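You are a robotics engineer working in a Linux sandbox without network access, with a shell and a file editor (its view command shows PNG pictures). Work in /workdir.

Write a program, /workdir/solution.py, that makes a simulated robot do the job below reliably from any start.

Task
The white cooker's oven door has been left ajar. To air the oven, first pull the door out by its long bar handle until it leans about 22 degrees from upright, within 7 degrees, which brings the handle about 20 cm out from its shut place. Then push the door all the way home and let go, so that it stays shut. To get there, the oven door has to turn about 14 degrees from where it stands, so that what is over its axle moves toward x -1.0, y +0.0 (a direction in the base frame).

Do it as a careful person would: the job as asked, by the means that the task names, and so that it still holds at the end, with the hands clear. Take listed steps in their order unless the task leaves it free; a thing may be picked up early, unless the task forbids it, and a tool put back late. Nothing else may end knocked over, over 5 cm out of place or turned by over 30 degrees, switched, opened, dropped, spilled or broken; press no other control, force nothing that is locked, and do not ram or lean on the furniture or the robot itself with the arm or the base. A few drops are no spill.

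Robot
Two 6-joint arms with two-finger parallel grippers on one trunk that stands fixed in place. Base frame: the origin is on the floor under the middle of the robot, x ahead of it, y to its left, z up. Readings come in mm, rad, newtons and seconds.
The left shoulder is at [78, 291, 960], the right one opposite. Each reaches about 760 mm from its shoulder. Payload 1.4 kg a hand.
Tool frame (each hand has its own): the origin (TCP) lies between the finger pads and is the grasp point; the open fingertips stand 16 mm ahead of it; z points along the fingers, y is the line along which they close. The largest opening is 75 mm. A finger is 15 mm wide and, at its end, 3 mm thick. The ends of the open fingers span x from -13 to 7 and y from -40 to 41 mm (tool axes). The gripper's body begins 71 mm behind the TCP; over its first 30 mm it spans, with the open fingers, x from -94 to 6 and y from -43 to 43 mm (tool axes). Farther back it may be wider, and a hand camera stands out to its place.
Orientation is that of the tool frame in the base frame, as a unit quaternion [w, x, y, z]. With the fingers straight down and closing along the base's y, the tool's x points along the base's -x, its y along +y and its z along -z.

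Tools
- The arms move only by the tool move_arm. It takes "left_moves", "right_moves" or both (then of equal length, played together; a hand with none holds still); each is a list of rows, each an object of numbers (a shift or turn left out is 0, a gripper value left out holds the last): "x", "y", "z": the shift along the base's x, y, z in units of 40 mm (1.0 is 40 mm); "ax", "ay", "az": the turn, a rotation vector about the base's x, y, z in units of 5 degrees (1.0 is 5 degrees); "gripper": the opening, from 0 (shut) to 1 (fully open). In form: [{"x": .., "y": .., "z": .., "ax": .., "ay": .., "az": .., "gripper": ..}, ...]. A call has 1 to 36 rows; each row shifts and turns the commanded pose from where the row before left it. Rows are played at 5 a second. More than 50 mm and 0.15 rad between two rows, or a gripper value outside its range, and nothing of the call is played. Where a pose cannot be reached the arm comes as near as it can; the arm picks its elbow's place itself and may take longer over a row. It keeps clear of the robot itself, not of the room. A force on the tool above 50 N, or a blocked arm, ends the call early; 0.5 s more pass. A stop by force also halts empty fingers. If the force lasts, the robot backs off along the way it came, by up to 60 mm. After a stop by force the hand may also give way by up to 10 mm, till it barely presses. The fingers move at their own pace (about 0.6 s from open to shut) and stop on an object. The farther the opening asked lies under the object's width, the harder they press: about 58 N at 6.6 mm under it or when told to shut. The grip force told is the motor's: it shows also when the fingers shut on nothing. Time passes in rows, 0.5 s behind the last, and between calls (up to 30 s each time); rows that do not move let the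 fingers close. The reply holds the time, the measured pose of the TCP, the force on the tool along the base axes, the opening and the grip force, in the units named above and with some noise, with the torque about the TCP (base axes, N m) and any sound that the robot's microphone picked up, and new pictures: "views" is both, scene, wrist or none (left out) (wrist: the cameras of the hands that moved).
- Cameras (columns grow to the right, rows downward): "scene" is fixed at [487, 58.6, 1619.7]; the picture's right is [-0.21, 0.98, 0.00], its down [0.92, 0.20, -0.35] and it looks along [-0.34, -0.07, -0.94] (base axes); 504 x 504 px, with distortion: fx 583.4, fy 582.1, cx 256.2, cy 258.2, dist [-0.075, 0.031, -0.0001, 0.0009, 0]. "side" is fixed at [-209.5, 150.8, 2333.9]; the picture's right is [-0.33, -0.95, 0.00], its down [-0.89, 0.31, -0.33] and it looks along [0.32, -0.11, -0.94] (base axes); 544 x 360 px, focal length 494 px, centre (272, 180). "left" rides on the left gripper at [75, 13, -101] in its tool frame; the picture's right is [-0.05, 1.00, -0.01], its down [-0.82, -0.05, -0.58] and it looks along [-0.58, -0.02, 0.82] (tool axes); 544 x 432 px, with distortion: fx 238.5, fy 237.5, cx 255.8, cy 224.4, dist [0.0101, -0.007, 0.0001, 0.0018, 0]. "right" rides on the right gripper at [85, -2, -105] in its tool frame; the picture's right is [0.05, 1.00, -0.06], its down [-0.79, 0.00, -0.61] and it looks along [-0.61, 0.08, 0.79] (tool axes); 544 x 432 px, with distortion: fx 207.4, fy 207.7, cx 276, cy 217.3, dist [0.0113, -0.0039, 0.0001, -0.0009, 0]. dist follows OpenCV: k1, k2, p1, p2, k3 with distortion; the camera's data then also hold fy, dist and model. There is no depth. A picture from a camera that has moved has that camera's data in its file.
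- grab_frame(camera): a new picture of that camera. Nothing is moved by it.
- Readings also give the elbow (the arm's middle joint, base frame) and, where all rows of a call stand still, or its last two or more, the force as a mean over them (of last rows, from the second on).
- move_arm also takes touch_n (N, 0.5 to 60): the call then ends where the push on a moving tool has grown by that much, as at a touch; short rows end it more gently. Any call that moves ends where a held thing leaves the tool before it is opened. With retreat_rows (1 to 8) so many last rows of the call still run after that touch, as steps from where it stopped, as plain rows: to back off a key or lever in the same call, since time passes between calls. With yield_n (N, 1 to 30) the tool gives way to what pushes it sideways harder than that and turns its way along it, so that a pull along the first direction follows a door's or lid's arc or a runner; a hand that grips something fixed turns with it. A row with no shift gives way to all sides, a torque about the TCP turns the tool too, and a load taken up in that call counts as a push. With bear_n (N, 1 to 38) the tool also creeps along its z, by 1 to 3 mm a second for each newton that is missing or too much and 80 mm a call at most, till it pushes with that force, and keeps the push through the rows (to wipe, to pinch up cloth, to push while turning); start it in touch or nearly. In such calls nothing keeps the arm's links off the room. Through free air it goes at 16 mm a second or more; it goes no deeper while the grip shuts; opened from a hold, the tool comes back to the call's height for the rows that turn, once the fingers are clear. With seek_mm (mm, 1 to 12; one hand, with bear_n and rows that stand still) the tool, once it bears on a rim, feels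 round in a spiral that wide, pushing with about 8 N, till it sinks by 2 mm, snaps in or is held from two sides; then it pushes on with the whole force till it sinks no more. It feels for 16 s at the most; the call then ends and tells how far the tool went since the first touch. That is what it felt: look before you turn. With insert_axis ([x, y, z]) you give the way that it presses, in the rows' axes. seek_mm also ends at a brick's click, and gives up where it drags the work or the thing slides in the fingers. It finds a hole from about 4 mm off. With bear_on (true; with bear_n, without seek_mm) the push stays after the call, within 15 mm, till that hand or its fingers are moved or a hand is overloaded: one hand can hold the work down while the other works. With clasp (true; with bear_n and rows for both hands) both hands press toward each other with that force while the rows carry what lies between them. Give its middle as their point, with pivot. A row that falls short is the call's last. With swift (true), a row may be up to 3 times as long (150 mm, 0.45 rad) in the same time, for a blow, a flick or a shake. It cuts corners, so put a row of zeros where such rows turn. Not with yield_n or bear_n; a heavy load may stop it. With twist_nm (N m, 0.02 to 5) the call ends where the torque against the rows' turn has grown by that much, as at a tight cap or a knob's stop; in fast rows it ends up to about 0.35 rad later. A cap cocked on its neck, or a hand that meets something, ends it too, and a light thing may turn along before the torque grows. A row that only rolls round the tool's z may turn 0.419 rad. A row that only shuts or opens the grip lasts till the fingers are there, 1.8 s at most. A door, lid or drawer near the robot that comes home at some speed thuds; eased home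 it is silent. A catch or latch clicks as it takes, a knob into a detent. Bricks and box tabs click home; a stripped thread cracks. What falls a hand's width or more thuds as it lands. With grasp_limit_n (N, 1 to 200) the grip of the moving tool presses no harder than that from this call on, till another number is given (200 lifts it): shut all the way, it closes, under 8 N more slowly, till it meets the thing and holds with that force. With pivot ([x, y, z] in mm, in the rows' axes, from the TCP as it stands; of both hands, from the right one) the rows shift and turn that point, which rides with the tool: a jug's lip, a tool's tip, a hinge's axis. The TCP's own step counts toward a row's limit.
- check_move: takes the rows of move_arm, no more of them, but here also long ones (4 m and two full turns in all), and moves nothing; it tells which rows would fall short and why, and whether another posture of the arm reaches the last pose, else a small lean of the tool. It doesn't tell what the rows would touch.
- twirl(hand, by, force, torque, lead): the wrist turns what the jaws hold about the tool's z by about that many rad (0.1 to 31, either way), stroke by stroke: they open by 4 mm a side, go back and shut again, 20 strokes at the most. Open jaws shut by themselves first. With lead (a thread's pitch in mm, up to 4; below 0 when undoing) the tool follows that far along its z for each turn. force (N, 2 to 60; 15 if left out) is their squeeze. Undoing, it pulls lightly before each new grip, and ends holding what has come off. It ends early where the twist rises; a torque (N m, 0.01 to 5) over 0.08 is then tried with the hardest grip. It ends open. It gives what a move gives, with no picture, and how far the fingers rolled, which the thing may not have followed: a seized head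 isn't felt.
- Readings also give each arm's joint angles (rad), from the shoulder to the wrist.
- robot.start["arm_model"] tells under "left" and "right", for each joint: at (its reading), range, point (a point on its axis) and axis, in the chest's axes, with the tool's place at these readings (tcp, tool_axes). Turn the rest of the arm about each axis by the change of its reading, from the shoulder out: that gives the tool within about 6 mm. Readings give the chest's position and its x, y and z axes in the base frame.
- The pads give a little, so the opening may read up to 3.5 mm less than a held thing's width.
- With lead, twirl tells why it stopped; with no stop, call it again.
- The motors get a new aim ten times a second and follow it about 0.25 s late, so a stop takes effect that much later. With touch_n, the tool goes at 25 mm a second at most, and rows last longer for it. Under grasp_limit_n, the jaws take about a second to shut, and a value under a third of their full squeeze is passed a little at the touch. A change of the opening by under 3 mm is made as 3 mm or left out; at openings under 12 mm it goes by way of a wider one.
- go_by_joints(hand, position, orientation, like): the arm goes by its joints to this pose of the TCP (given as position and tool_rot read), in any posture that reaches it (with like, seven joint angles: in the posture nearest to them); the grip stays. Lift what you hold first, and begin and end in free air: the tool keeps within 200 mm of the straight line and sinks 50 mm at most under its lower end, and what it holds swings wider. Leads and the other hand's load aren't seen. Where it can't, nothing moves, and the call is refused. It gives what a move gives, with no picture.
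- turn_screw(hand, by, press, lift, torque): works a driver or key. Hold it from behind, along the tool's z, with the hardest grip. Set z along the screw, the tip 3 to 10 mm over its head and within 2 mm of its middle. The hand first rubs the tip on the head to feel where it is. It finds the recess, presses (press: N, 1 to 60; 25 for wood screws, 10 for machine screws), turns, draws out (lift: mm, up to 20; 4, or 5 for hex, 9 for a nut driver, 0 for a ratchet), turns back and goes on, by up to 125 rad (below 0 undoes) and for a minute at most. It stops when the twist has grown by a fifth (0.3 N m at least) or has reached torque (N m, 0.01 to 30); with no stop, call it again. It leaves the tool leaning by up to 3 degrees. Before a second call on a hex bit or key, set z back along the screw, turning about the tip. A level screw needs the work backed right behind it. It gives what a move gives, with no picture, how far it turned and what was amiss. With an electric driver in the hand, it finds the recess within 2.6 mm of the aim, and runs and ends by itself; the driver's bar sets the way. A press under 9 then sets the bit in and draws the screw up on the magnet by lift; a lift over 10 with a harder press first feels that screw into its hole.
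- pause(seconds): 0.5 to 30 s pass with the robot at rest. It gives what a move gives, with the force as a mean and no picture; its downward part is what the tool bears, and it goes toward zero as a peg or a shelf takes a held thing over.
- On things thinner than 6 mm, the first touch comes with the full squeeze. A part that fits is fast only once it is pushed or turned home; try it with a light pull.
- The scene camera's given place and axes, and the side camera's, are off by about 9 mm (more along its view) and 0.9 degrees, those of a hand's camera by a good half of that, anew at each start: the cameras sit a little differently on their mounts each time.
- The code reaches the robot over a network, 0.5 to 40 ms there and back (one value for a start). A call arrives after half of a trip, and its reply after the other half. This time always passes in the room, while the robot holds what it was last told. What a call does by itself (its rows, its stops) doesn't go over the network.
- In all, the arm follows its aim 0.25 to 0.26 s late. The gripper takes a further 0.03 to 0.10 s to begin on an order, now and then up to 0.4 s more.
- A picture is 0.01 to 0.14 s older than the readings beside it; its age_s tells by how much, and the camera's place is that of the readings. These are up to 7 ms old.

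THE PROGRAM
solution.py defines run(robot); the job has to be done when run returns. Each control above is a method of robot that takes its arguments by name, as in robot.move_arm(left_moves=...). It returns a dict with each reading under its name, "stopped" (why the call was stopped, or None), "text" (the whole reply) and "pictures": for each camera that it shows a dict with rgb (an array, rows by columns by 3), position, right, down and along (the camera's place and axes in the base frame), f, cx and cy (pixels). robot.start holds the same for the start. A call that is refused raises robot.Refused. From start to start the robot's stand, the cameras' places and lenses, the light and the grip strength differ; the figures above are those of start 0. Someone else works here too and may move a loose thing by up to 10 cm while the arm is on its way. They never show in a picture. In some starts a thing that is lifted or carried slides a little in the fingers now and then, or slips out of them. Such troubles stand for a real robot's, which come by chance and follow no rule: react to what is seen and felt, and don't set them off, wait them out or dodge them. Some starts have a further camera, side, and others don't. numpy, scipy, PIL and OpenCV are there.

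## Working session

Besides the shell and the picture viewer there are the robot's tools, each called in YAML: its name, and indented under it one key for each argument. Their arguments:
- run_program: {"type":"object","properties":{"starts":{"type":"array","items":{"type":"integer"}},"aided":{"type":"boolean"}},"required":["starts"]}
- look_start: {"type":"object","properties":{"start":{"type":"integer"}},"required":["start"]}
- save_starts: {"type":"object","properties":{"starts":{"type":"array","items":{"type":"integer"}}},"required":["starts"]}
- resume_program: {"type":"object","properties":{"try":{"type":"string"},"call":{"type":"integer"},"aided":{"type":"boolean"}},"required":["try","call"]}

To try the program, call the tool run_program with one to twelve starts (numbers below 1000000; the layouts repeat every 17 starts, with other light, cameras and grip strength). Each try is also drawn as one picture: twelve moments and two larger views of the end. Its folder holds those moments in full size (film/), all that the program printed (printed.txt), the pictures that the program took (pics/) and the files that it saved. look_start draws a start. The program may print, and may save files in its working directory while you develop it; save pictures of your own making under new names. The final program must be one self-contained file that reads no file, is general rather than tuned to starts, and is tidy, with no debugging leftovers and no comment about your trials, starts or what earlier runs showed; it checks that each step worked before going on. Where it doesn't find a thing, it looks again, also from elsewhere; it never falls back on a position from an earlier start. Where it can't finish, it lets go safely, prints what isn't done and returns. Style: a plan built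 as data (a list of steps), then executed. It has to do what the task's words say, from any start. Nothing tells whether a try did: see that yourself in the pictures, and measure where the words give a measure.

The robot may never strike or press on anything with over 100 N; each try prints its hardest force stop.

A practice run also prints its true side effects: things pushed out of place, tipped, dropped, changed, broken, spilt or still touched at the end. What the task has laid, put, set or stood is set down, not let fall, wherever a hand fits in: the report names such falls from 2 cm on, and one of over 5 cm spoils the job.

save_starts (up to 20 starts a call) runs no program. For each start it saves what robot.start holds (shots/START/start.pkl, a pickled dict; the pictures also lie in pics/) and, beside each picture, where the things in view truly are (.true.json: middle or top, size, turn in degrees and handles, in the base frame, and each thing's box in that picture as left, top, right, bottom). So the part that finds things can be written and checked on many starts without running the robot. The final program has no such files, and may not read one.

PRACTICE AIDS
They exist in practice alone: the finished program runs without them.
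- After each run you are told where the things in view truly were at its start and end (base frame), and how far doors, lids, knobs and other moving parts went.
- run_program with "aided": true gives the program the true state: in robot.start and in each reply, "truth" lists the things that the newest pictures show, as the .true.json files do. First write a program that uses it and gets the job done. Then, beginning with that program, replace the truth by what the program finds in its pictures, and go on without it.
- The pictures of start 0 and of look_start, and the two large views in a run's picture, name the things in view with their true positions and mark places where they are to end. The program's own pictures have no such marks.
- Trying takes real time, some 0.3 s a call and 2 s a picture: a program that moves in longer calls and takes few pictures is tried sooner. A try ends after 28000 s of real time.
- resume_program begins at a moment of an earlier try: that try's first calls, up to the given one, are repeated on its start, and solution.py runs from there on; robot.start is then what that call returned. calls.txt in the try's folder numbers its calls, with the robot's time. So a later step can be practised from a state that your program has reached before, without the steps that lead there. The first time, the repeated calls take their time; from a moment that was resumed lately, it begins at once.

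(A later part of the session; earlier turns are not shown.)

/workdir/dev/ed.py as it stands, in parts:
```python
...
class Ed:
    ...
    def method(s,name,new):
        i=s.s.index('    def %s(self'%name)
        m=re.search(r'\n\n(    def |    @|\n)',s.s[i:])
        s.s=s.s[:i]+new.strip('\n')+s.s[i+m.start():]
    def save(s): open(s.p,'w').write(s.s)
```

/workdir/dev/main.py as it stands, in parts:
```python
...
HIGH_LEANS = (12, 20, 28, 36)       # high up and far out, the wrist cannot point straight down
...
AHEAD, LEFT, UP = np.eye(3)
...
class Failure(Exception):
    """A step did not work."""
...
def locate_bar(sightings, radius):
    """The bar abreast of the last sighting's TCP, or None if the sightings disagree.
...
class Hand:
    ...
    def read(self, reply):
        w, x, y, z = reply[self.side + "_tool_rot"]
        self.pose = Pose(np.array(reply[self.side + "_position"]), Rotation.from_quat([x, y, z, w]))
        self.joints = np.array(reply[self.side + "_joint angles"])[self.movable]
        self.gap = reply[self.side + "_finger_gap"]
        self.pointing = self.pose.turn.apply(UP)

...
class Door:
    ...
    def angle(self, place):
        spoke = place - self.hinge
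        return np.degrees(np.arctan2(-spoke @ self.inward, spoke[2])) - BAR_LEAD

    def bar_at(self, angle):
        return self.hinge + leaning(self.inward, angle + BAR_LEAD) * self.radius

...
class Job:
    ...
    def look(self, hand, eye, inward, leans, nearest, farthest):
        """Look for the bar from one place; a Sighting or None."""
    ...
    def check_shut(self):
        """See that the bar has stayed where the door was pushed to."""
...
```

```bash
cd /workdir && sed -n 125,256p runs/014_start11/trace.txt | cut -c1-230
```

```text
push_home/swing t118 est2.8 F-18 true2.7 | l [435 186 859] e[-43 11 -51] ln31 g22.4 F[-5 3 -9] | r [464 -97 865] e[-41 -15 -54] ln31 g22.4 F[-4 -3 -7] 
push_home/swing t119 est0.3 F-32 true0.1 | l [460 189 862] e[-36 8 -38] ln32 g22.4 F[-8 2 -5] | r [489 -95 868] e[-35 -10 -41] ln32 g22.4 F[-9 -4 -4] click
push_home/swing t120 est-0.1 F-46 true-0.0 | l [463 190 862] e[-57 4 -41] ln29 g22.4 F[-16 -1 1] | r [493 -96 866] e[-55 -11 -46] ln29 g22.4 F[-18 -3 1] 
push_home/relax t122 est0.2 F-8 true-0.0 | l [460 188 862] e[-3 -2 0] ln28 g22.4 F[2 -1 3] | r [490 -95 866] e[-3 2 -1] ln29 g22.4 F[4 6 2] 
push_home/relax t122 est0.3 F3 true-0.0 | l [460 188 861] e[0 0 0] ln28 g22.4 F[-2 1 1] | r [489 -94 865] e[0 0 0] ln29 g22.4 F[2 3 2] 
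let_go t124 true-0.0 | l [460 188 862] e[0 0 0] ln28 g44.2 F[-1 1 -1] | r [490 -95 865] e[0 0 0] ln28 g44.2 F[3 3 1] 
withdraw t125 true-0.0 | r [468 -110 907] e[2 1 -2] ln29 g44.2 F[4 3 0] 
withdraw t127 true-0.0 | r [302 -143 986] e[2 -2 -5] ln12 g44.2 F[-2 -1 -4] 
withdraw t128 true-0.0 | r [302 -199 990] e[2 1 0] ln12 g44.2 F[3 2 2] 
withdraw t130 true-0.0 | l [441 193 905] e[4 -3 -1] ln29 g44.2 F[6 -3 0] 
withdraw t131 true-0.0 | l [304 226 987] e[4 0 -4] ln12 g44.2 F[2 0 0] 
withdraw t132 true-0.0 | l [301 199 989] e[1 -1 -2] ln12 g44.2 F[-3 4 -3] 
check_shut/look t134 true-0.0 | l [499 198 997] e[1 -1 3] ln13 g44.2 F[-11 4 -4] 
  sight left D232 ang-7.7 yaw5.0
  locate [461.7 194.5 860.4] r11.32
let_go t135 true-0.0 | l [500 198 998] e[2 -1 4] ln13 g44.2 F[-5 2 -3] | r [302 -200 990] e[2 0 0] ln12 g44.2 F[2 2 1] 
withdraw t137 true-0.0 | l [305 196 990] e[5 -4 -1] ln12 g44.2 F[3 -1 2] 
withdraw t138 true-0.0 | r [302 -200 990] e[2 0 0] ln12 g44.2 F[2 1 2] 
withdraw t139 true-0.0 | l [300 200 991] e[0 0 0] ln12 g44.2 F[3 -1 1] 
withdraw t139 true-0.0 | r [301 -199 990] e[1 1 0] ln12 g44.2 F[4 2 3] 
find_bar/look t141 true-0.0 | l [489 204 998] e[-5 4 4] ln12 g44.2 F[-8 2 -4] 
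  sight left D231 ang-5.5 yaw4.9
find_bar/look t142 true-0.0 | l [526 202 1002] e[-2 2 8] ln13 g44.2 F[-7 1 -2] 
  sight left D243 ang-13.8 yaw5.5
  locate [460.9 195.7 860.1] r11.32
hover t144 true-0.0 | l [525 202 998] e[-3 2 4] ln12 g14.4 F[-5 1 -3] | r [301 -199 990] e[1 1 0] ln12 g14.4 F[2 1 1] 
  short hover/come_over/close_in/look ['left'] 0/1 ['joint 4 at its end (1 is at the shoulder)']
hover/come_over/close_in/look t145 true-0.0 | l [530 197 1013] e[-2 2 -4] ln19 g14.4 F[6 -2 2] 
  sight left D249 ang-10.0 yaw5.4
  locate [461.2 190.6 859.2] r11.32
hover/come_over t146 true-0.0 | l [419 190 1004] e[1 3 2] ln17 g14.4 F[7 -3 4] 
hover/come_over/close_in/look t147 true-0.0 | l [455 192 924] e[-5 2 5] ln-0 g14.4 F[-8 3 -3] 
  sight left D135 ang0.9 yaw3.8
  locate [461.5 192.9 879.9] r11.32
  short hover/come_over/close_in/look ['right'] 7/9 ['joint 4 at its end (1 is at the shoulder)']
  short hover/come_over/close_in/look ['right'] 9/10 ['joint 4 at its end (1 is at the shoulder)']
  short hover/come_over/close_in/look ['right'] 9/10 ["the arm can't take that pose from this posture"]
hover/come_over/close_in/look t150 true-0.0 | r [576 -81 1032] e[-4 2 1] ln36 g14.4 F[-11 -5 -6] 
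  sight right D242 ang-5.0 yaw8.2
  locate [505.3 -91.5 864.7] r11.32
hover/come_over t152 true-0.0 | r [463 -100 1005] e[1 -2 -3] ln17 g14.4 F[8 5 4] 
  short hover/come_over/close_in/look ['right'] 2/3 ['joint 4 at its end (1 is at the shoulder)']
  short hover/come_over/close_in/look ['right'] 3/4 ['joint 4 at its end (1 is at the shoulder)']
hover/come_over/close_in/look t153 true-0.0 | r [513 -90 934] e[-3 0 5] ln9 g14.4 F[-11 -7 -3] 
  sight right D167 ang-2.9 yaw7.4
  locate [500.8 -91.5 859.6] r11.32
feel_bar t155 true-0.0 | l [452 194 928] e[-2 2 -1] ln16 g14.4 F[6 -1 1] | r [491 -93 902] e[-2 0 -6] ln16 g14.4 F[8 5 1] 
feel_bar t156 true-0.0 | l [452 194 927] e[-4 3 -2] ln16 g14.4 F[-2 1 -1] | r [492 -93 905] e[-4 -1 -9] ln16 g14.4 F[0 -1 -3] 
feel_bar t156 true-0.0 | l [454 192 931] e[-4 3 1] ln17 g14.4 F[-2 1 -1] | r [495 -92 912] e[-2 0 -5] ln16 g14.4 F[-1 -1 -3] 
feel_bar t157 true-0.0 | l [454 192 931] e[-4 2 4] ln17 g14.4 F[-2 2 0] | r [494 -92 910] e[-2 0 -3] ln16 g14.4 F[6 4 1] 
feel_bar t158 true-0.0 | l [456 191 930] e[-2 2 7] ln17 g14.4 F[0 0 1] | r [494 -92 906] e[-2 0 -2] ln16 g14.4 F[5 3 0] 
feel_bar t159 true-0.0 | l [456 192 924] e[-2 2 6] ln17 g14.4 F[3 -1 2] | r [494 -93 901] e[-2 0 -2] ln16 g14.4 F[4 1 1] 
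feel_bar t160 true-0.0 | l [456 191 920] e[-2 2 8] ln17 g14.4 F[0 1 2] | r [494 -92 898] e[-2 0 0] ln16 g14.4 F[5 4 2] 
feel_bar t161 true-0.0 | l [456 191 914] e[-1 2 7] ln17 g14.4 F[1 0 1] | r [494 -92 893] e[-2 0 0] ln16 g14.4 F[1 1 0] 
feel_bar t162 true-0.0 | l [456 191 910] e[-1 2 7] ln17 g14.4 F[0 0 1] | r [495 -92 890] e[-1 0 2] ln17 g14.4 F[0 1 0] 
feel_bar t163 true-0.0 | l [456 191 905] e[-2 2 7] ln17 g14.4 F[1 0 2] | r [495 -91 888] e[-1 1 5] ln17 g14.4 F[2 2 3] 
feel_bar t164 true-0.0 | l [455 192 899] e[-2 2 6] ln17 g14.4 F[1 0 2] | r [495 -91 887] e[-1 1 9] ln17 g14.4 F[2 1 5] 
feel_bar t164 true-0.0 | l [456 192 893] e[-2 2 6] ln17 g14.4 F[-2 1 2] | r [496 -92 887] e[0 1 14] ln17 g14.4 F[3 4 9] 
feel_bar t165 true-0.0 | l [456 191 889] e[-2 1 7] ln17 g14.4 F[0 0 2] 
feel_bar t166 true-0.0 | l [456 191 885] e[-2 1 7] ln17 g14.4 F[2 0 1] 
feel_bar t167 true-0.0 | l [456 190 879] e[-1 1 7] ln17 g14.4 F[0 1 3] 
let_go t168 true-0.0 | l [455 191 878] e[-2 1 5] ln17 g44.2 F[0 1 1] | r [506 -90 892] e[10 3 19] ln20 g44.2 F[3 3 6] 
withdraw t170 true-0.0 | r [485 -102 930] e[-3 1 -9] ln19 g44.2 F[0 0 -2] 
withdraw t172 true-0.0 | r [301 -132 990] e[1 1 -1] ln12 g44.2 F[2 3 2] 
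withdraw t173 true-0.0 | r [298 -200 990] e[-2 0 -1] ln12 g44.2 F[2 3 2] 
withdraw t175 true-0.0 | l [435 202 922] e[-5 2 -4] ln16 g44.2 F[0 0 -4] 
withdraw t176 true-0.0 | l [301 234 996] e[1 4 5] ln12 g44.2 F[3 -1 3] 
withdraw t177 true-0.0 | l [296 204 993] e[-4 4 3] ln12 g44.2 F[-4 4 -4] 
withdraw t178 true-0.0 | r [299 -202 990] e[-1 -2 -1] ln12 g44.2 F[-1 0 -1] 
withdraw t179 true-0.0 | l [299 200 991] e[-1 0 0] ln12 g44.2 F[-2 2 -1] 
find_bar/look t181 true-0.0 | l [491 198 995] e[-2 -2 1] ln13 g44.2 F[-8 2 -4] 
  sight left D229 ang-5.7 yaw4.9
find_bar/look t182 true-0.0 | l [528 197 999] e[0 -3 5] ln13 g44.2 F[-7 1 -3] 
  sight left D240 ang-14.0 yaw5.5
  locate [461.8 190.3 859.8] r11.32
hover t183 true-0.0 | l [528 197 996] e[-1 -3 2] ln13 g14.4 F[-5 1 -2] | r [299 -201 990] e[-1 -1 0] ln12 g14.4 F[-2 -2 -2] 
  short hover/come_over/close_in/look ['left'] 0/1 ['joint 4 at its end (1 is at the shoulder)']
hover/come_over/close_in/look t184 true-0.0 | l [534 187 1009] e[1 -3 -8] ln19 g14.4 F[3 -2 0] 
  sight left D246 ang-10.7 yaw5.5
  locate [462.9 180.5 858.1] r11.32
hover/come_over t185 true-0.0 | l [422 174 998] e[3 -2 -3] ln17 g14.4 F[6 -3 3] 
hover/come_over/close_in/look t187 true-0.0 | l [461 179 920] e[-1 -1 2] ln1 g14.4 F[-9 3 -2] 
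  sight left none
hover/come_over/close_in/look t188 true-0.0 | l [469 179 921] e[-1 -2 2] ln1 g14.4 F[-4 2 0] 
  sight left D159 ang-3.5 yaw4.2
  locate [464.5 179.1 858.1] r11.32
  short hover/come_over/close_in/look ['right'] 7/9 ['joint 4 at its end (1 is at the shoulder)']
  short hover/come_over/close_in/look ['right'] 9/10 ['joint 4 at its end (1 is at the shoulder)']
  short hover/come_over/close_in/look ['right'] 9/10 ["the arm can't take that pose from this posture"]
hover/come_over/close_in/look t191 true-0.0 | r [580 -87 1031] e[-1 3 0] ln36 g14.4 F[-1 0 -2] 
  sight right D244 ang-6.1 yaw8.2
  locate [505.1 -97.5 862.2] r11.32
hover/come_over t192 true-0.0 | r [466 -105 1003] e[4 -1 -3] ln17 g14.4 F[8 5 4] 
  short hover/come_over/close_in/look ['right'] 2/3 ['joint 4 at its end (1 is at the shoulder)']
hover/come_over/close_in/look t194 true-0.0 | r [523 -88 934] e[20 9 -2] ln9 g14.4 F[-1 0 -1] row 4 (row 4: joint 4 at its end (1 is at the shoulder); short by 5.0 mm and 0.017 rad)
  sight right D167 ang-5.9 yaw7.6
  locate [502.7 -91.2 858. ] r11.32
feel_bar t195 true-0.0 | l [459 177 903] e[2 -2 -4] ln17 g14.4 F[6 -3 0] | r [498 -93 893] e[3 -1 -13] ln15 g14.4 F[7 4 0] 
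feel_bar t196 true-0.0 | l [458 177 905] e[3 -3 -5] ln17 g14.4 F[4 -1 0] | r [495 -93 904] e[2 -2 -16] ln14 g14.4 F[0 0 -2] 
feel_bar t197 true-0.0 | r [496 -92 908] e[3 -1 -14] ln15 g14.4 F[-4 -3 -2] 
feel_bar t198 true-0.0 | l [456 178 902] e[1 -2 -3] ln16 g14.4 F[5 -2 1] | r [498 -91 908] e[4 -1 -9] ln15 g14.4 F[10 5 1] 
feel_bar t199 true-0.0 | l [456 178 900] e[1 -2 0] ln17 g14.4 F[2 0 0] | r [496 -91 903] e[3 0 -9] ln15 g14.4 F[5 3 0] 
feel_bar t200 true-0.0 | l [456 178 896] e[1 -2 1] ln17 g14.4 F[3 -1 1] | r [496 -91 898] e[3 -1 -9] ln15 g14.4 F[1 0 1] 
feel_bar t200 true-0.0 | l [457 178 893] e[1 -2 3] ln17 g14.4 F[1 1 2] | r [497 -90 896] e[4 1 -6] ln15 g14.4 F[3 2 0] 
feel_bar t201 true-0.0 | l [458 177 889] e[2 -3 4] ln17 g14.4 F[3 -1 1] | r [497 -90 892] e[4 1 -5] ln16 g14.4 F[3 2 1] 
feel_bar t202 true-0.0 | l [457 178 885] e[2 -3 5] ln18 g14.4 F[1 1 2] | r [498 -90 889] e[5 0 -3] ln16 g14.4 F[-3 -2 0] 
feel_bar t203 true-0.0 | l [457 177 880] e[2 -3 5] ln17 g14.4 F[2 0 4] | r [498 -90 887] e[5 1 0] ln16 g14.4 F[4 2 4] 
feel_bar t204 true-0.0 | l [458 178 879] e[2 -3 8] ln18 g14.4 F[0 -1 3] | r [498 -90 887] e[5 0 5] ln16 g14.4 F[4 3 6] 
feel_bar t206 true-0.0 | l [461 177 882] e[6 -3 17] ln19 g14.1 F[-2 0 6] | r [499 -91 887] e[5 0 10] ln17 g14.4 F[3 3 8] 
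feel_bar t207 true-0.0 | r [499 -91 887] e[5 0 15] ln17 g14.4 F[5 4 9] 
feel_bar t208 true-0.0 | l [455 179 886] e[0 1 -2] ln17 g14.1 F[-2 1 -1] | r [497 -92 888] e[3 1 -5] ln17 g14.4 F[-3 -2 -1] 
  felt-seen [-0.5, 4.5]
grip_bar t209 true0.0 | l [455 178 886] e[-1 0 -2] ln17 g44.2 F[-2 0 -2] | r [498 -91 889] e[4 1 -4] ln17 g44.2 F[-2 -1 0] 
grip_bar t210 true-0.0 | l [465 176 866] e[1 -3 6] ln18 g44.2 F[-1 0 2] | r [501 -92 865] e[-1 -1 0] ln16 g44.2 F[-2 -1 1] 
grip_bar t211 true-0.0 | l [464 179 860] e[2 -3 5] ln18 g44.2 F[1 -2 2] 
grip_bar/regrip t212 true-0.0 | l [464 180 859] e[1 -3 4] ln18 g30.1 F[1 0 2] | r [495 -93 862] e[-7 -1 -3] ln14 g29.4 F[-3 0 2] 
grip_bar/regrip t213 true-0.0 | l [463 177 862] e[-2 -2 1] ln4 g30.1 F[-8 4 -1] | r [498 -93 859] e[-4 -2 -6] ln1 g29.4 F[-12 -6 -2] 
grip_bar/regrip t214 true-0.0 | l [465 179 862] e[-1 -2 3] ln4 g30.1 F[-3 1 0] | r [501 -92 864] e[-6 -3 -8] ln0 g29.4 F[-10 -6 -2] 
grip_bar/regrip t215 true-0.0 | r [502 -92 867] e[-6 -3 -6] ln0 g29.4 F[-9 -5 -1] 
grip_bar/regrip t216 true-0.0 | l [465 179 862] e[-1 -2 2] ln4 g22.4 F[-6 1 0] | r [500 -92 867] e[-9 -4 -6] ln-1 g22.4 F[-12 -8 -1] 
  grip-felt [0.6, -3.0]
ease_back/relax t218 est-0.4 F-8 true-0.0 | l [464 178 862] e[0 0 0] ln4 g22.4 F[0 0 0] | r [499 -94 867] e[0 0 0] ln-1 g22.4 F[-7 -3 1] 
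ease_back/relax t218 est-0.4 F0 true-0.0 | l [464 178 862] e[0 0 0] ln4 g22.4 F[0 0 -1] | r [499 -94 867] e[0 0 0] ln-1 g22.4 F[-8 -3 0] 
ease_back/relax t219 est-0.4 F0 true-0.0 | l [464 178 862] e[0 0 0] ln4 g22.4 F[0 1 0] | r [499 -94 867] e[0 0 0] ln-1 g22.4 F[-9 -4 0] 
ease_back/relax t220 est-0.4 F0 true-0.0 | l [464 178 862] e[0 0 0] ln4 g22.4 F[0 0 -1] | r [499 -94 867] e[0 0 0] ln-1 g22.4 F[-7 -4 0] 
let_go t221 true-0.0 | l [464 178 862] e[0 0 0] ln4 g44.2 F[0 0 0] | r [499 -93 866] e[0 0 0] ln-1 g44.2 F[-3 -3 0] 
withdraw t223 true-0.0 | r [518 -88 890] e[19 12 -12] ln4 g44.2 F[1 0 -3] row 4 (row 4: joint 4 at its end (1 is at the shoulder); short by 11.0 mm and 0.0 rad)
withdraw t225 true-0.0 | r [301 -132 982] e[1 2 -9] ln11 g44.2 F[4 5 2] 
withdraw t226 true-0.0 | r [300 -199 983] e[0 1 -7] ln12 g44.2 F[3 3 3] 
withdraw t227 true-0.0 | l [459 187 904] e[-2 0 -8] ln3 g44.2 F[-3 1 -3] 
withdraw t229 true-0.0 | l [303 215 990] e[3 -2 0] ln12 g44.2 F[2 -1 1] 
withdraw t230 true-0.0 | l [299 201 988] e[-1 1 -3] ln12 g44.2 F[-2 4 -1] 
```

```bash
cd /workdir && cat dev/ed.py && python - <<'EOF'
import sys; sys.path.insert(0,'dev')
from ed import Ed
e=Ed()
e.method('check_shut','''    def check_shut(self):
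        """See that the bar has stayed where the door was pushed to; in doubt, look again."""
        left, angles = self.arms.left, []
        x, y, _ = self.door_seen.bar_at(self.home_angle)
        for beyond in (25, 40, 10, -15, -45):
            eye = np.array([x + beyond, y, self.free_height - left.camera[2]])
            seen = self.look(left, eye, AHEAD, HIGH_LEANS, 170, 420)
            bar = seen and locate_bar([seen], self.bar.radius)
            if bar:
                angles.append(self.door_seen.angle(bar.place))
                self.shut = np.median(angles) < self.home_angle + 2
                if self.shut:
                    return
        raise Failure("the door came open again" if angles else "the bar handle is not to be seen")
''')
e.save()
EOF
grep -n "def check_shut" -A 18 dev/main.py; cat dev/main.py dev/wrap.py > solution.py; python -c "import ast;ast.parse(open('solution.py').read())"
```

```text
import re
class Ed:
    def __init__(s,p='/workdir/dev/main.py'): s.p=p;s.s=open(p).read()
    def rep(s,a,b,n=1):
        assert s.s.count(a)==n,(s.s.count(a),a)
        s.s=s.s.replace(a,b)
    def method(s,name,new):
        i=s.s.index('    def %s(self'%name)
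        m=re.search(r'\n\n(    def |    @|\n)',s.s[i:])
        s.s=s.s[:i]+new.strip('\n')+s.s[i+m.start():]
    def save(s): open(s.p,'w').write(s.s)
700:    def check_shut(self):
701-        """See that the bar has stayed where the door was pushed to; in doubt, look again."""
702-        left, angles = self.arms.left, []
703-        x, y, _ = self.door_seen.bar_at(self.home_angle)
704-        for beyond in (25, 40, 10, -15, -45):
705-            eye = np.array([x + beyond, y, self.free_height - left.camera[2]])
706-            seen = self.look(left, eye, AHEAD, HIGH_LEANS, 170, 420)
707-            bar = seen and locate_bar([seen], self.bar.radius)
708-            if bar:
709-                angles.append(self.door_seen.angle(bar.place))
710-                self.shut = np.median(angles) < self.home_angle + 2
711-                if self.shut:
712-                    return
713-        raise Failure("the door came open again" if angles else "the bar handle is not to be seen")
714-
715-    def withdraw(self):
716-        """Bring the empty hands to rest over the gap between the robot and the cooker.
717-        Low ones first draw back along their fingers and rise."""
718-        inner_first = sorted((hand for hand in self.arms.hands if hand not in self.holding),
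```

run_program:
  starts: [118,108,106,116,112,111,114,117,113,107,110,105]
  aided: true

```text
start 118: the program ran to its end; ended at 148 s after 274 calls; force stops 0; side effects: none; picture: runs/015_start118/film.png
truly, at the start (base frame, mm): oven door middle [456.0, 54.0, 555.0], turned to 8.0 degrees (shut 0.0, open 88.0); dutch oven lid middle [678.0, -140.0, 1004.0], turned -90.0 degrees; dutch oven middle [678.0, -140.0, 928.0], turned -55.0 degrees
truly, at the end (base frame, mm): oven door middle [496.0, 54.0, 556.0], turned to -0.0 degrees (shut 0.0, open 88.0); dutch oven lid middle [678.0, -140.0, 1004.0], turned -90.0 degrees; dutch oven middle [678.0, -140.0, 928.0], turned -55.0 degrees
truly, parts that move: oven door turns from 0 (shut) to 88 (open) degrees: 8 at the start, -0 to 20.3 on the way, -0 at the end; upper oven rack slides from 0 (shut) to 272 (open) mm: 0 at the start, 0 to 0 on the way, 0 at the end
Could not ease the door back: the door does not go back.
At its widest the door leaned 20.5 degrees.
The oven is aired and its door is shut.

start 108: the program ran to its end; ended at 96 s after 181 calls; force stops 0; side effects: none; picture: runs/015_start108/film.png
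truly, at the start (base frame, mm): oven door middle [412.0, 5.0, 585.0], turned to 8.0 degrees (shut 0.0, open 88.0); dutch oven lid middle [611.0, -213.0, 1038.0], turned -96.0 degrees; dutch oven middle [611.0, -213.0, 960.0], turned -61.0 degrees
truly, at the end (base frame, mm): oven door middle [452.0, 1.0, 585.0], turned to -0.0 degrees (shut 0.0, open 88.0); dutch oven lid middle [611.0, -213.0, 1038.0], turned -96.0 degrees; dutch oven middle [611.0, -213.0, 960.0], turned -61.0 degrees
truly, parts that move: oven door turns from 0 (shut) to 88 (open) degrees: 8 at the start, -0 to 17.4 on the way, -0 at the end; narrow base cabinet door turns from 0 (shut) to 100 (open) degrees: 0 at the start, 0 to 0 on the way, 0 at the end; upper oven rack slides from 0 (shut) to 273 (open) mm: 0 at the start, 0 to 0 on the way, 0 at the end
At its widest the door leaned 16.8 degrees.
The oven is aired and its door is shut.

start 106: the program ran to its end; ended at 97 s after 166 calls; force stops 0; side effects: none; picture: runs/015_start106/film.png
truly, at the start (base frame, mm): oven door middle [431.0, 46.0, 584.0], turned to 8.0 degrees (shut 0.0, open 88.0); dutch oven middle [632.0, -170.0, 959.0], turned -61.0 degrees; dutch oven lid middle [632.0, -170.0, 1037.0], turned -96.0 degrees
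truly, at the end (base frame, mm): oven door middle [471.0, 42.0, 585.0], turned to -0.0 degrees (shut 0.0, open 88.0); dutch oven middle [632.0, -170.0, 959.0], turned -61.0 degrees; dutch oven lid middle [632.0, -170.0, 1037.0], turned -96.0 degrees
truly, parts that move: oven door turns from 0 (shut) to 88 (open) degrees: 8 at the start, -0 to 18.3 on the way, -0 at the end; upper oven rack slides from 0 (shut) to 273 (open) mm: 0 at the start, 0 to 0 on the way, 0 at the end
At its widest the door leaned 18.2 degrees.
The oven is aired and its door is shut.

start 116: the program ran to its end; ended at 95 s after 164 calls; force stops 0; side effects: none; picture: runs/015_start116/film.png
truly, at the start (base frame, mm): oven door middle [453.0, 47.0, 595.0], turned to 8.0 degrees (shut 0.0, open 88.0); dutch oven middle [687.0, -154.0, 986.0], turned -54.0 degrees; dutch oven lid middle [687.0, -154.0, 1066.0], turned -89.0 degrees
truly, at the end (base frame, mm): oven door middle [494.0, 47.0, 596.0], turned to -0.0 degrees (shut 0.0, open 88.0); dutch oven middle [687.0, -154.0, 986.0], turned -54.0 degrees; dutch oven lid middle [687.0, -154.0, 1066.0], turned -89.0 degrees
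truly, parts that move: oven door turns from 0 (shut) to 88 (open) degrees: 8 at the start, -0 to 20 on the way, -0 at the end
At its widest the door leaned 20.1 degrees.
The oven is aired and its door is shut.

start 112: the program ran to its end; ended at 102 s after 178 calls; force stops 0; side effects: none; picture: runs/015_start112/film.png
truly, at the start (base frame, mm): oven door middle [453.0, 107.0, 567.0], turned to 8.0 degrees (shut 0.0, open 88.0); dutch oven lid middle [669.0, -88.0, 1013.0], turned -90.0 degrees; dutch oven middle [669.0, -88.0, 937.0], turned -55.0 degrees
truly, at the end (base frame, mm): oven door middle [493.0, 107.0, 568.0], turned to -0.0 degrees (shut 0.0, open 88.0); dutch oven lid middle [669.0, -88.0, 1013.0], turned -90.0 degrees; dutch oven middle [669.0, -88.0, 937.0], turned -55.0 degrees
truly, parts that move: oven door turns from 0 (shut) to 88 (open) degrees: 8 at the start, -0 to 20.1 on the way, -0 at the end; upper oven rack slides from 0 (shut) to 269 (open) mm: 0 at the start, 0 to 0 on the way, 0 at the end; end base cabinet drawer slides from 0 (shut) to 394 (open) mm: 0 at the start, 0 to 0 on the way, 0 at the end
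At its widest the door leaned 20.1 degrees.
The oven is aired and its door is shut.

start 111: the program ran to its end; ended at 95 s after 185 calls; force stops 0; side effects: none; picture: runs/015_start111/film.png
truly, at the start (base frame, mm): oven door middle [452.0, 123.0, 569.0], turned to 8.0 degrees (shut 0.0, open 88.0); flask lid middle [589.0, 640.0, 911.0], turned -85.0 degrees; dutch oven middle [691.0, -54.0, 944.0], turned -50.0 degrees; dutch oven lid middle [691.0, -54.0, 1020.0], turned -85.0 degrees
truly, at the end (base frame, mm): oven door middle [493.0, 126.0, 569.0], turned to -0.0 degrees (shut 0.0, open 88.0); dutch oven middle [691.0, -54.0, 944.0], turned -50.0 degrees; dutch oven lid middle [691.0, -54.0, 1020.0], turned -85.0 degrees
truly, parts that move: oven door turns from 0 (shut) to 88 (open) degrees: 8 at the start, -0 to 20 on the way, -0 at the end; upper oven rack slides from 0 (shut) to 274 (open) mm: 0 at the start, 0 to 0 on the way, 0 at the end; end base cabinet drawer slides from 0 (shut) to 402 (open) mm: 0 at the start, 0 to 0 on the way, 0 at the end
At its widest the door leaned 20.3 degrees.
The oven is aired and its door is shut.

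start 114: the program ran to its end; ended at 95 s after 161 calls; force stops 0; side effects: none; picture: runs/015_start114/film.png
truly, at the start (base frame, mm): oven door middle [464.0, 60.0, 600.0], turned to 8.0 degrees (shut 0.0, open 88.0); dutch oven middle [713.0, -121.0, 990.0], turned -49.0 degrees; dutch oven lid middle [713.0, -121.0, 1070.0], turned -84.0 degrees
truly, at the end (base frame, mm): oven door middle [506.0, 64.0, 601.0], turned to -0.0 degrees (shut 0.0, open 88.0); dutch oven middle [713.0, -121.0, 990.0], turned -49.0 degrees; dutch oven lid middle [713.0, -121.0, 1070.0], turned -84.0 degrees
truly, parts that move: oven door turns from 0 (shut) to 88 (open) degrees: 8 at the start, 0 to 21 on the way, -0 at the end
At its widest the door leaned 20.9 degrees.
The oven is aired and its door is shut.

start 117: the program ran to its end; ended at 98 s after 186 calls; force stops 0; side effects: none; picture: runs/015_start117/film.png
truly, at the start (base frame, mm): oven door middle [491.0, 58.0, 593.0], turned to 8.0 degrees (shut 0.0, open 88.0)
truly, at the end (base frame, mm): oven door middle [533.0, 57.0, 593.0], turned to -0.0 degrees (shut 0.0, open 88.0); dutch oven middle [718.0, -152.0, 984.0], turned -56.0 degrees; dutch oven lid middle [718.0, -152.0, 1064.0], turned -91.0 degrees
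truly, parts that move: oven door turns from 0 (shut) to 88 (open) degrees: 8 at the start, -0 to 22 on the way, -0 at the end
At its widest the door leaned 21.8 degrees.
The oven is aired and its door is shut.

start 113: the program ran to its end; ended at 97 s after 163 calls; force stops 0; side effects: none; picture: runs/015_start113/film.png
truly, at the start (base frame, mm): oven door middle [499.0, 108.0, 599.0], turned to 8.0 degrees (shut 0.0, open 88.0)
truly, at the end (base frame, mm): oven door middle [541.0, 113.0, 599.0], turned to -0.0 degrees (shut 0.0, open 88.0)
truly, parts that move: oven door turns from 0 (shut) to 88 (open) degrees: 8 at the start, -0 to 22.3 on the way, -0 at the end; upper oven rack slides from 0 (shut) to 286 (open) mm: 0 at the start, 0 to 0 on the way, 0 at the end
At its widest the door leaned 22.2 degrees.
The oven is aired and its door is shut.

start 107: the program ran to its end; ended at 100 s after 171 calls; force stops 0; side effects: none; picture: runs/015_start107/film.png
truly, at the start (base frame, mm): oven door middle [514.0, 100.0, 563.0], turned to 8.0 degrees (shut 0.0, open 88.0)
truly, at the end (base frame, mm): oven door middle [554.0, 99.0, 563.0], turned to -0.0 degrees (shut 0.0, open 88.0); dutch oven middle [729.0, -103.0, 937.0], turned -57.0 degrees; dutch oven lid middle [729.0, -103.0, 1012.0], turned -92.0 degrees
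truly, parts that move: oven door turns from 0 (shut) to 88 (open) degrees: 8 at the start, -0 to 21.8 on the way, -0 at the end; upper oven rack slides from 0 (shut) to 274 (open) mm: 0 at the start, 0 to 0 on the way, 0 at the end
At its widest the door leaned 21.9 degrees.
The oven is aired and its door is shut.

start 110: the program ran to its end; ended at 96 s after 157 calls; force stops 0; side effects: none; picture: runs/015_start110/film.png
truly, at the start (base frame, mm): oven door middle [509.0, 15.0, 615.0], turned to 8.0 degrees (shut 0.0, open 88.0); dutch oven middle [741.0, -198.0, 1015.0], turned -56.0 degrees; dutch oven lid middle [741.0, -198.0, 1096.0], turned -91.0 degrees
truly, at the end (base frame, mm): oven door middle [552.0, 14.0, 616.0], turned to -0.0 degrees (shut 0.0, open 88.0); dutch oven middle [741.0, -198.0, 1015.0], turned -56.0 degrees; dutch oven lid middle [741.0, -198.0, 1096.0], turned -91.0 degrees
truly, parts that move: oven door turns from 0 (shut) to 88 (open) degrees: 8 at the start, 0 to 21.9 on the way, -0 at the end
At its widest the door leaned 21.8 degrees.
The oven is aired and its door is shut.

start 105: the program ran to its end; ended at 97 s after 166 calls; force stops 0; side effects: none; picture: runs/015_start105/film.png
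truly, at the start (base frame, mm): oven door middle [486.0, 44.0, 559.0], turned to 8.0 degrees (shut 0.0, open 88.0); dutch oven lid middle [691.0, -170.0, 1011.0], turned -95.0 degrees
truly, at the end (base frame, mm): oven door middle [526.0, 41.0, 559.0], turned to -0.0 degrees (shut 0.0, open 88.0); dutch oven middle [691.0, -170.0, 934.0], turned -60.0 degrees; dutch oven lid middle [691.0, -170.0, 1011.0], turned -95.0 degrees
truly, parts that move: oven door turns from 0 (shut) to 88 (open) degrees: 8 at the start, -0 to 21.9 on the way, -0 at the end; upper oven rack slides from 0 (shut) to 274 (open) mm: 0 at the start, 0 to 0 on the way, 0 at the end
At its widest the door leaned 22.3 degrees.
The oven is aired and its door is shut.
```

```bash
cd /workdir && grep -n "" runs/015_start118/trace.txt | sed -n '40,150p' | cut -c1-240
```

```text
40:grip_bar t36 true8.0 | r [356 -91 789] e[-1 -1 3] ln17 g43.6 F[-2 -2 1] 
41:grip_bar/regrip t37 true8.0 | l [348 191 788] e[-2 1 2] ln17 g27.7 F[-3 1 0] | r [356 -91 789] e[-1 -1 3] ln17 g28.7 F[-3 -3 1] 
42:grip_bar/regrip t38 true8.0 | l [348 190 791] e[-1 0 2] ln4 g27.7 F[-3 2 1] | r [353 -92 791] e[-2 0 2] ln3 g28.7 F[-5 -3 2] 
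43:grip_bar/regrip t39 true8.0 | l [349 191 789] e[-2 0 2] ln3 g27.7 F[-3 0 3] | r [355 -93 788] e[-2 0 2] ln3 g28.7 F[-4 -3 0] 
44:grip_bar/regrip t40 true8.0 | l [352 190 789] e[1 0 2] ln4 g21.1 F[-3 2 2] | r [355 -92 789] e[-2 0 2] ln3 g21.4 F[0 0 1] 
45:  grip-felt [2.1, 0.2]
46:pull_open/swing t42 est8.5 F21 true8.2 | l [348 189 787] e[18 -1 4] ln10 g21.1 F[8 0 1] | r [351 -90 787] e[18 2 4] ln8 g21.4 F[7 1 1] 
47:pull_open/swing t44 est9.8 F13 true9.3 | l [336 190 784] e[63 -18 10] ln8 g21.1 F[9 -1 2] | r [339 -92 784] e[55 19 11] ln8 g21.4 F[7 0 1] 
48:pull_open/swing t45 est12.3 F14 true11.9 | l [314 190 778] e[31 -12 8] ln11 g21.1 F[5 1 0] | r [318 -92 778] e[28 11 8] ln10 g21.4 F[8 2 2] 
49:pull_open/swing t46 est14.8 F16 true14.3 | l [292 190 770] e[31 -13 9] ln14 g21.1 F[5 -1 1] | r [296 -92 770] e[26 13 9] ln13 g21.4 F[9 4 0] 
50:pull_open/swing t47 est17.6 F12 true17.0 | l [268 190 761] e[30 -16 9] ln16 g21.1 F[5 -2 0] | r [273 -92 761] e[26 14 9] ln15 g21.4 F[6 2 3] 
51:pull_open/swing t48 est19.9 F15 true19.4 | l [248 189 752] e[22 -12 7] ln19 g21.1 F[5 0 1] | r [253 -92 752] e[19 10 8] ln18 g21.4 F[5 0 0] 
52:  short pull_open/room ['left'] 7/14 ["the arm would meet the robot's body"]
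53:  short pull_open/room ['right'] 9/14 ["the arm would meet the robot's body"]
54:  short pull_open/swing ['left'] 3/10 ["the arm would meet the robot's body"]
55:  short pull_open/swing ['right'] 7/20 ["the arm would meet the robot's body"]
56:pull_open/swing t49 est20.8 F15 true20.3 | l [241 188 748] e[7 -2 3] ln21 g21.1 F[5 4 4] | r [245 -91 748] e[16 7 7] ln19 g21.4 F[5 1 0] 
57:  short pull_open/room ['left'] 3/14 ["the arm would meet the robot's body"]
58:  short pull_open/room ['right'] 5/14 ["the arm would meet the robot's body"]
59:pull_open/relax t50 est20.7 F1 true20.3 | l [242 188 748] e[0 0 0] ln21 g21.1 F[2 1 1] | r [247 -92 749] e[2 -1 0] ln19 g21.4 F[-1 -1 1] 
60:pull_open/relax t51 est20.7 F0 true20.3 | l [242 188 748] e[0 0 0] ln21 g21.1 F[1 1 2] | r [248 -92 749] e[0 0 0] ln19 g21.4 F[0 2 0] 
61:ease_back/relax t52 est20.7 F0 true20.3 | l [242 188 748] e[0 0 0] ln21 g21.1 F[0 0 1] | r [248 -92 749] e[0 0 0] ln19 g21.4 F[0 0 0] 
62:ease_back/relax t52 est20.7 F-0 true20.3 | l [242 188 748] e[0 0 0] ln21 g21.1 F[2 2 1] | r [248 -92 749] e[0 0 0] ln19 g21.4 F[0 1 0] 
63:ease_back/swing t54 est20.5 F-24 true20.3 | l [243 190 748] e[-15 1 -8] ln16 g21.4 F[-6 -1 0] | r [249 -93 749] e[-15 -1 -8] ln15 g21.1 F[-7 1 0] 
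64:ease_back/swing t55 est20.0 F-26 true20.0 | l [248 189 751] e[-52 18 -29] ln16 g21.1 F[-6 -3 -4] | r [253 -92 750] e[-48 -15 -28] ln15 g21.1 F[-7 2 -1] row 7 (row 7: the arm would meet the other arm; short by 3.0 mm and 0.017 rad)
65:  short ease_back/swing ['left'] 0/29 ['the arm would meet the other arm']
66:  short ease_back/swing ['right'] 15/36 ['the arm would meet the other arm']
67:ease_back/swing t56 est20.0 F-26 true20.0 | l [248 189 750] e[-49 16 -27] ln16 g21.1 F[-6 -1 -4] | r [253 -92 750] e[-48 -15 -28] ln15 g21.1 F[-7 1 -1] row 1 (row 1: the arm would meet the other arm; short by 7.0 mm and 0.035 rad)
68:  short ease_back/swing ['left'] 0/32 ['the arm would meet the other arm']
69:  short ease_back/swing ['right'] 15/36 ['the arm would meet the other arm']
70:ease_back/swing t57 est20.1 F-26 true20.0 | l [247 189 750] e[-46 15 -25] ln16 g21.1 F[-4 -1 -3] | r [253 -92 750] e[-48 -15 -28] ln15 g21.1 F[-8 0 0] row 1 (row 1: the arm would meet the other arm; short by 7.0 mm and 0.017 rad)
71:  short ease_back/swing ['left'] 0/36 ['the arm would meet the other arm']
72:  short ease_back/swing ['right'] 15/36 ['the arm would meet the other arm']
73:ease_back/swing t58 est20.0 F-25 true20.0 | l [248 189 751] e[-43 14 -24] ln16 g21.1 F[-8 1 -5] | r [253 -92 750] e[-48 -15 -28] ln15 g21.1 F[-7 1 0] row 1 (row 1: the arm would meet the other arm; short by 4.0 mm and 0.017 rad)
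74:ease_back/relax t59 est20.3 F-3 true20.0 | l [245 188 750] e[-2 0 -1] ln16 g21.1 F[2 -2 0] | r [250 -92 750] e[-2 0 0] ln14 g21.1 F[1 3 3] 
75:ease_back/relax t60 est20.3 F-1 true20.0 | l [245 188 750] e[0 0 0] ln16 g21.1 F[2 -2 0] | r [250 -92 750] e[0 0 0] ln14 g21.1 F[1 3 0] 
76:ease_back/relax t60 est20.3 F-0 true20.0 | l [245 188 750] e[0 0 0] ln16 g21.1 F[1 0 0] | r [250 -92 749] e[0 0 0] ln14 g21.1 F[0 0 3] 
77:ease_back/relax t61 est20.3 F-0 true20.0 | l [245 188 750] e[0 0 0] ln16 g21.1 F[1 0 0] | r [250 -92 749] e[0 0 0] ln14 g21.1 F[0 0 1] 
78:ease_back/swing t62 est20.2 F-22 true20.0 | l [246 189 751] e[-15 1 -6] ln11 g21.4 F[-5 0 -3] | r [251 -93 750] e[-15 -2 -7] ln10 g21.4 F[-7 -1 0] 
79:ease_back/swing t65 est18.8 F-26 true18.8 | l [258 188 756] e[-68 25 -33] ln13 g21.4 F[-9 0 0] | r [263 -92 755] e[-59 -23 -31] ln11 g21.4 F[-6 2 0] 
80:ease_back/swing t66 est15.3 F-25 true15.5 | l [287 189 769] e[-68 29 -35] ln14 g21.1 F[-9 3 -1] | r [292 -92 767] e[-58 -26 -31] ln12 g21.4 F[-8 0 -3] 
81:ease_back/swing t68 est11.4 F-29 true11.5 | l [321 189 781] e[-62 25 -36] ln17 g21.1 F[-11 4 0] | r [326 -92 779] e[-54 -24 -31] ln13 g21.4 F[-9 -5 -1] 
82:ease_back/relax t70 est11.6 F-3 true11.5 | l [319 189 781] e[-2 0 -1] ln17 g21.1 F[2 0 0] | r [324 -92 779] e[-2 0 -1] ln13 g21.4 F[2 2 2] 
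83:ease_back/relax t70 est11.7 F-1 true11.5 | l [319 189 781] e[0 0 0] ln17 g21.1 F[2 0 1] | r [324 -92 779] e[0 0 0] ln13 g21.4 F[0 3 0] 
84:let_go t72 true11.5 | l [322 188 783] e[4 -1 2] ln18 g44.2 F[1 -1 -1] | r [324 -92 779] e[0 0 0] ln13 g44.2 F[2 2 0] 
85:withdraw t73 true11.5 | r [311 -106 824] e[-1 -3 -4] ln12 g44.2 F[2 3 -2] 
86:withdraw t75 true11.5 | r [297 -136 957] e[-3 -3 -4] ln11 g44.2 F[-2 -2 -2] 
87:withdraw t76 true11.5 | r [299 -201 962] e[-1 -1 0] ln11 g44.2 F[2 3 2] 
88:withdraw t78 true11.5 | l [315 196 834] e[8 -3 3] ln20 g44.2 F[4 -3 -3] 
89:withdraw t79 true11.5 | l [308 226 964] e[8 -2 3] ln14 g44.2 F[-2 0 -3] 
90:withdraw t80 true11.5 | l [307 197 966] e[7 -3 5] ln14 g44.2 F[-3 4 -3] 
91:withdraw t80 true11.5 | l [301 200 963] e[1 0 2] ln12 g44.2 F[1 2 0] 
92:withdraw t81 true11.5 | r [300 -200 960] e[0 0 -1] ln12 g44.2 F[2 2 2] 
93:find_bar/look t82 true11.5 | l [353 200 967] e[-2 0 0] ln12 g44.2 F[-4 2 -2] 
94:  sight left D297 ang-4.6 yaw1.3
95:find_bar/look t83 true11.5 | l [388 202 967] e[-2 2 0] ln12 g44.2 F[-4 2 -2] 
96:  sight left D296 ang-11.3 yaw1.1
97:  locate [316.8 200.4 779.1] r10.64
98:hover t84 true11.5 | l [389 202 966] e[-1 2 0] ln12 g14.2 F[-4 1 -2] | r [300 -200 960] e[0 0 -1] ln12 g14.2 F[1 2 0] 
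99:hover/come_over/close_in/look t85 true11.5 | l [362 191 939] e[1 2 -1] ln12 g14.2 F[4 -2 1] 
100:  sight left D267 ang-6.9 yaw1.3
101:  locate [316.3 190.  778. ] r10.64
102:hover/come_over t87 true11.5 | l [275 191 922] e[2 2 1] ln17 g14.2 F[2 -1 0] 
103:hover/come_over/close_in/look t88 true11.5 | l [312 193 843] e[-4 3 1] ln4 g14.2 F[-4 2 1] 
104:  sight left D171 ang2.7 yaw1.7
105:  locate [318.2 193.  776.2] r10.64
106:hover/come_over/close_in/look t90 true11.5 | r [356 -94 930] e[-4 -1 -1] ln12 g14.2 F[-3 -5 -1] 
107:  sight right D259 ang-6.1 yaw-0.9
108:  locate [324.6 -93.1 785.1] r10.64
109:hover/come_over t91 true11.5 | r [281 -92 925] e[0 1 -3] ln17 g14.2 F[2 2 0] 
110:hover/come_over/close_in/look t92 true11.5 | r [312 -96 839] e[-4 -3 -1] ln4 g14.2 F[-4 -4 0] 
111:  sight right D170 ang2.5 yaw-1.2
112:  locate [323.6 -95.8 781. ] r10.64
113:feel_bar t93 true11.5 | l [311 193 824] e[0 0 0] ln17 g14.2 F[2 -1 0] | r [316 -97 825] e[-1 -1 -4] ln16 g14.2 F[1 0 1] 
114:feel_bar t94 true11.5 | r [314 -98 826] e[-3 -3 -7] ln16 g14.2 F[0 -1 -2] 
115:feel_bar t95 true11.5 | r [317 -95 830] e[-2 -2 -6] ln16 g14.2 F[1 -1 -2] 
116:feel_bar t96 true11.5 | l [312 192 822] e[1 0 3] ln17 g14.2 F[0 0 1] | r [318 -93 830] e[-1 0 -1] ln17 g14.2 F[0 -1 0] 
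117:feel_bar t97 true11.5 | l [312 191 817] e[1 -1 3] ln17 g14.2 F[0 0 2] | r [320 -91 828] e[1 2 3] ln17 g14.2 F[0 0 2] 
118:feel_bar t98 true11.5 | l [313 191 812] e[2 -2 3] ln17 g14.2 F[0 1 2] | r [319 -92 823] e[0 1 2] ln17 g14.2 F[0 0 2] 
119:feel_bar t98 true11.5 | l [312 191 808] e[1 -2 4] ln17 g14.2 F[1 0 3] | r [319 -92 818] e[0 1 3] ln17 g14.2 F[0 0 2] 
120:feel_bar t99 true11.5 | l [312 191 802] e[1 -2 4] ln17 g14.2 F[0 0 3] | r [319 -91 813] e[0 2 3] ln17 g14.2 F[0 1 1] 
121:feel_bar t100 true11.5 | l [313 191 798] e[2 -2 4] ln17 g14.2 F[0 0 4] | r [319 -91 808] e[0 2 3] ln17 g14.2 F[0 0 1] 
122:feel_bar t101 true11.5 | l [313 191 798] e[2 -2 9] ln17 g14.5 F[-2 0 7] | r [319 -91 804] e[0 2 4] ln17 g14.2 F[-1 -2 3] 
123:feel_bar t103 true11.5 | l [315 191 800] e[4 -2 16] ln19 g11.9 F[-6 0 19] | r [319 -91 804] e[0 2 9] ln17 g14.2 F[-2 -1 7] 
124:feel_bar t104 true11.5 | r [320 -92 804] e[1 1 13] ln18 g14.2 F[-2 0 9] 
125:feel_bar t105 true11.5 | l [308 195 805] e[-1 2 -1] ln17 g14.2 F[1 0 -2] | r [316 -95 807] e[1 0 -3] ln17 g14.2 F[4 3 -1] 
126:  felt-seen [0.5, -1.1]
127:grip_bar t107 true11.5 | l [308 195 805] e[-2 2 -2] ln17 g44.2 F[0 -1 -1] | r [316 -95 807] e[1 1 -3] ln17 g44.2 F[-1 0 1] 
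128:grip_bar t108 true11.5 | l [318 193 783] e[1 0 3] ln18 g44.2 F[-3 0 2] | r [323 -94 786] e[0 2 3] ln18 g44.2 F[-3 0 3] 
129:grip_bar t109 true11.5 | l [319 192 780] e[2 -1 4] ln18 g44.2 F[0 1 2] | r [323 -96 782] e[0 2 3] ln18 g44.2 F[-1 0 2] 
130:grip_bar/regrip t110 true11.5 | l [319 192 780] e[2 -1 4] ln18 g28.1 F[0 0 2] | r [323 -97 782] e[0 1 2] ln18 g28.4 F[0 1 2] 
131:grip_bar/regrip t111 true11.5 | l [318 193 782] e[0 0 2] ln8 g28.1 F[-4 4 1] | r [321 -97 784] e[-2 -1 1] ln7 g28.4 F[-3 -2 -1] 
132:grip_bar/regrip t112 true11.5 | r [324 -95 784] e[-1 0 2] ln7 g28.4 F[-1 1 0] 
133:grip_bar/regrip t113 true11.5 | l [317 194 780] e[-1 2 2] ln7 g28.1 F[-2 1 1] 
134:grip_bar/regrip t114 true11.5 | l [319 193 780] e[1 1 2] ln8 g21.1 F[-1 2 0] | r [323 -95 783] e[-2 0 1] ln7 g21.1 F[-3 -2 2] 
135:  grip-felt [1.4, -0.1]
136:ease_back/relax t115 est11.6 F-1 true11.5 | l [319 193 780] e[0 0 0] ln7 g21.1 F[-2 2 0] | r [323 -94 784] e[-1 1 0] ln7 g21.1 F[1 0 2] 
137:ease_back/relax t116 est11.6 F-1 true11.5 | l [319 193 780] e[0 0 0] ln8 g21.1 F[0 2 0] | r [323 -94 784] e[0 0 0] ln7 g21.1 F[2 2 1] 
138:ease_back/relax t116 est11.6 F-0 true11.5 | l [319 193 780] e[0 0 0] ln8 g21.1 F[-1 2 -1] | r [323 -94 784] e[0 0 0] ln7 g21.1 F[1 2 1] 
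139:ease_back/relax t117 est11.6 F-0 true11.5 | l [319 193 780] e[0 0 0] ln8 g21.1 F[-1 2 -1] | r [323 -94 784] e[0 0 0] ln7 g21.1 F[2 2 1] 
140:lean_away/regrip t118 true11.5 | l [320 192 780] e[0 0 0] ln8 g28.1 F[1 0 0] | r [322 -94 784] e[0 0 0] ln7 g28.1 F[1 0 1] 
141:lean_away/regrip t119 true11.5 | l [318 194 779] e[-1 1 -1] ln26 g28.1 F[2 -1 0] | r [320 -95 779] e[-2 -1 -5] ln26 g28.1 F[3 4 -3] 
142:lean_away/regrip t120 true11.5 | r [320 -96 782] e[-4 -2 -6] ln26 g28.1 F[0 -1 -4] 
143:lean_away/regrip t121 true11.5 | r [322 -94 783] e[-4 -2 -6] ln26 g28.1 F[0 -2 -2] 
144:lean_away/regrip t122 true11.5 | l [318 193 779] e[0 0 -1] ln26 g21.1 F[2 -2 0] | r [322 -95 783] e[-4 -3 -6] ln26 g21.1 F[1 1 0] 
145:push_home/swing t124 est11.4 F-29 true11.4 | l [321 195 780] e[-23 6 -10] ln24 g21.1 F[-8 3 0] | r [325 -95 783] e[-21 -5 -10] ln24 g21.1 F[-9 -1 0] 
146:push_home/swing t126 est8.6 F-26 true8.7 | l [346 194 788] e[-65 27 -57] ln28 g21.1 F[-8 4 -8] | r [350 -94 792] e[-55 -22 -50] ln28 g21.1 F[-7 -2 -7] 
147:push_home/swing t128 est5.4 F-25 true5.5 | l [374 194 796] e[-59 22 -55] ln30 g21.1 F[-5 3 -11] | r [377 -94 798] e[-50 -20 -49] ln30 g21.1 F[-6 -3 -6] 
148:push_home/swing t129 est1.9 F-16 true1.9 | l [406 193 802] e[-51 19 -55] ln32 g21.1 F[0 4 -11] | r [409 -94 804] e[-44 -17 -48] ln32 g21.1 F[-8 -6 -5] 
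149:push_home/swing t130 est0.1 F-34 true0.1 | l [424 195 803] e[-42 14 -37] ln32 g21.1 F[-6 2 -3] | r [426 -95 806] e[-38 -11 -34] ln32 g21.1 F[-7 -2 -5] click
150:push_home/swing t131 est-0.2 F-46 true-0.0 | l [426 196 803] e[-57 12 -38] ln29 g21.1 F[-18 4 2] | r [428 -95 806] e[-53 -10 -36] ln29 g21.1 F[-14 -2 0] 
```

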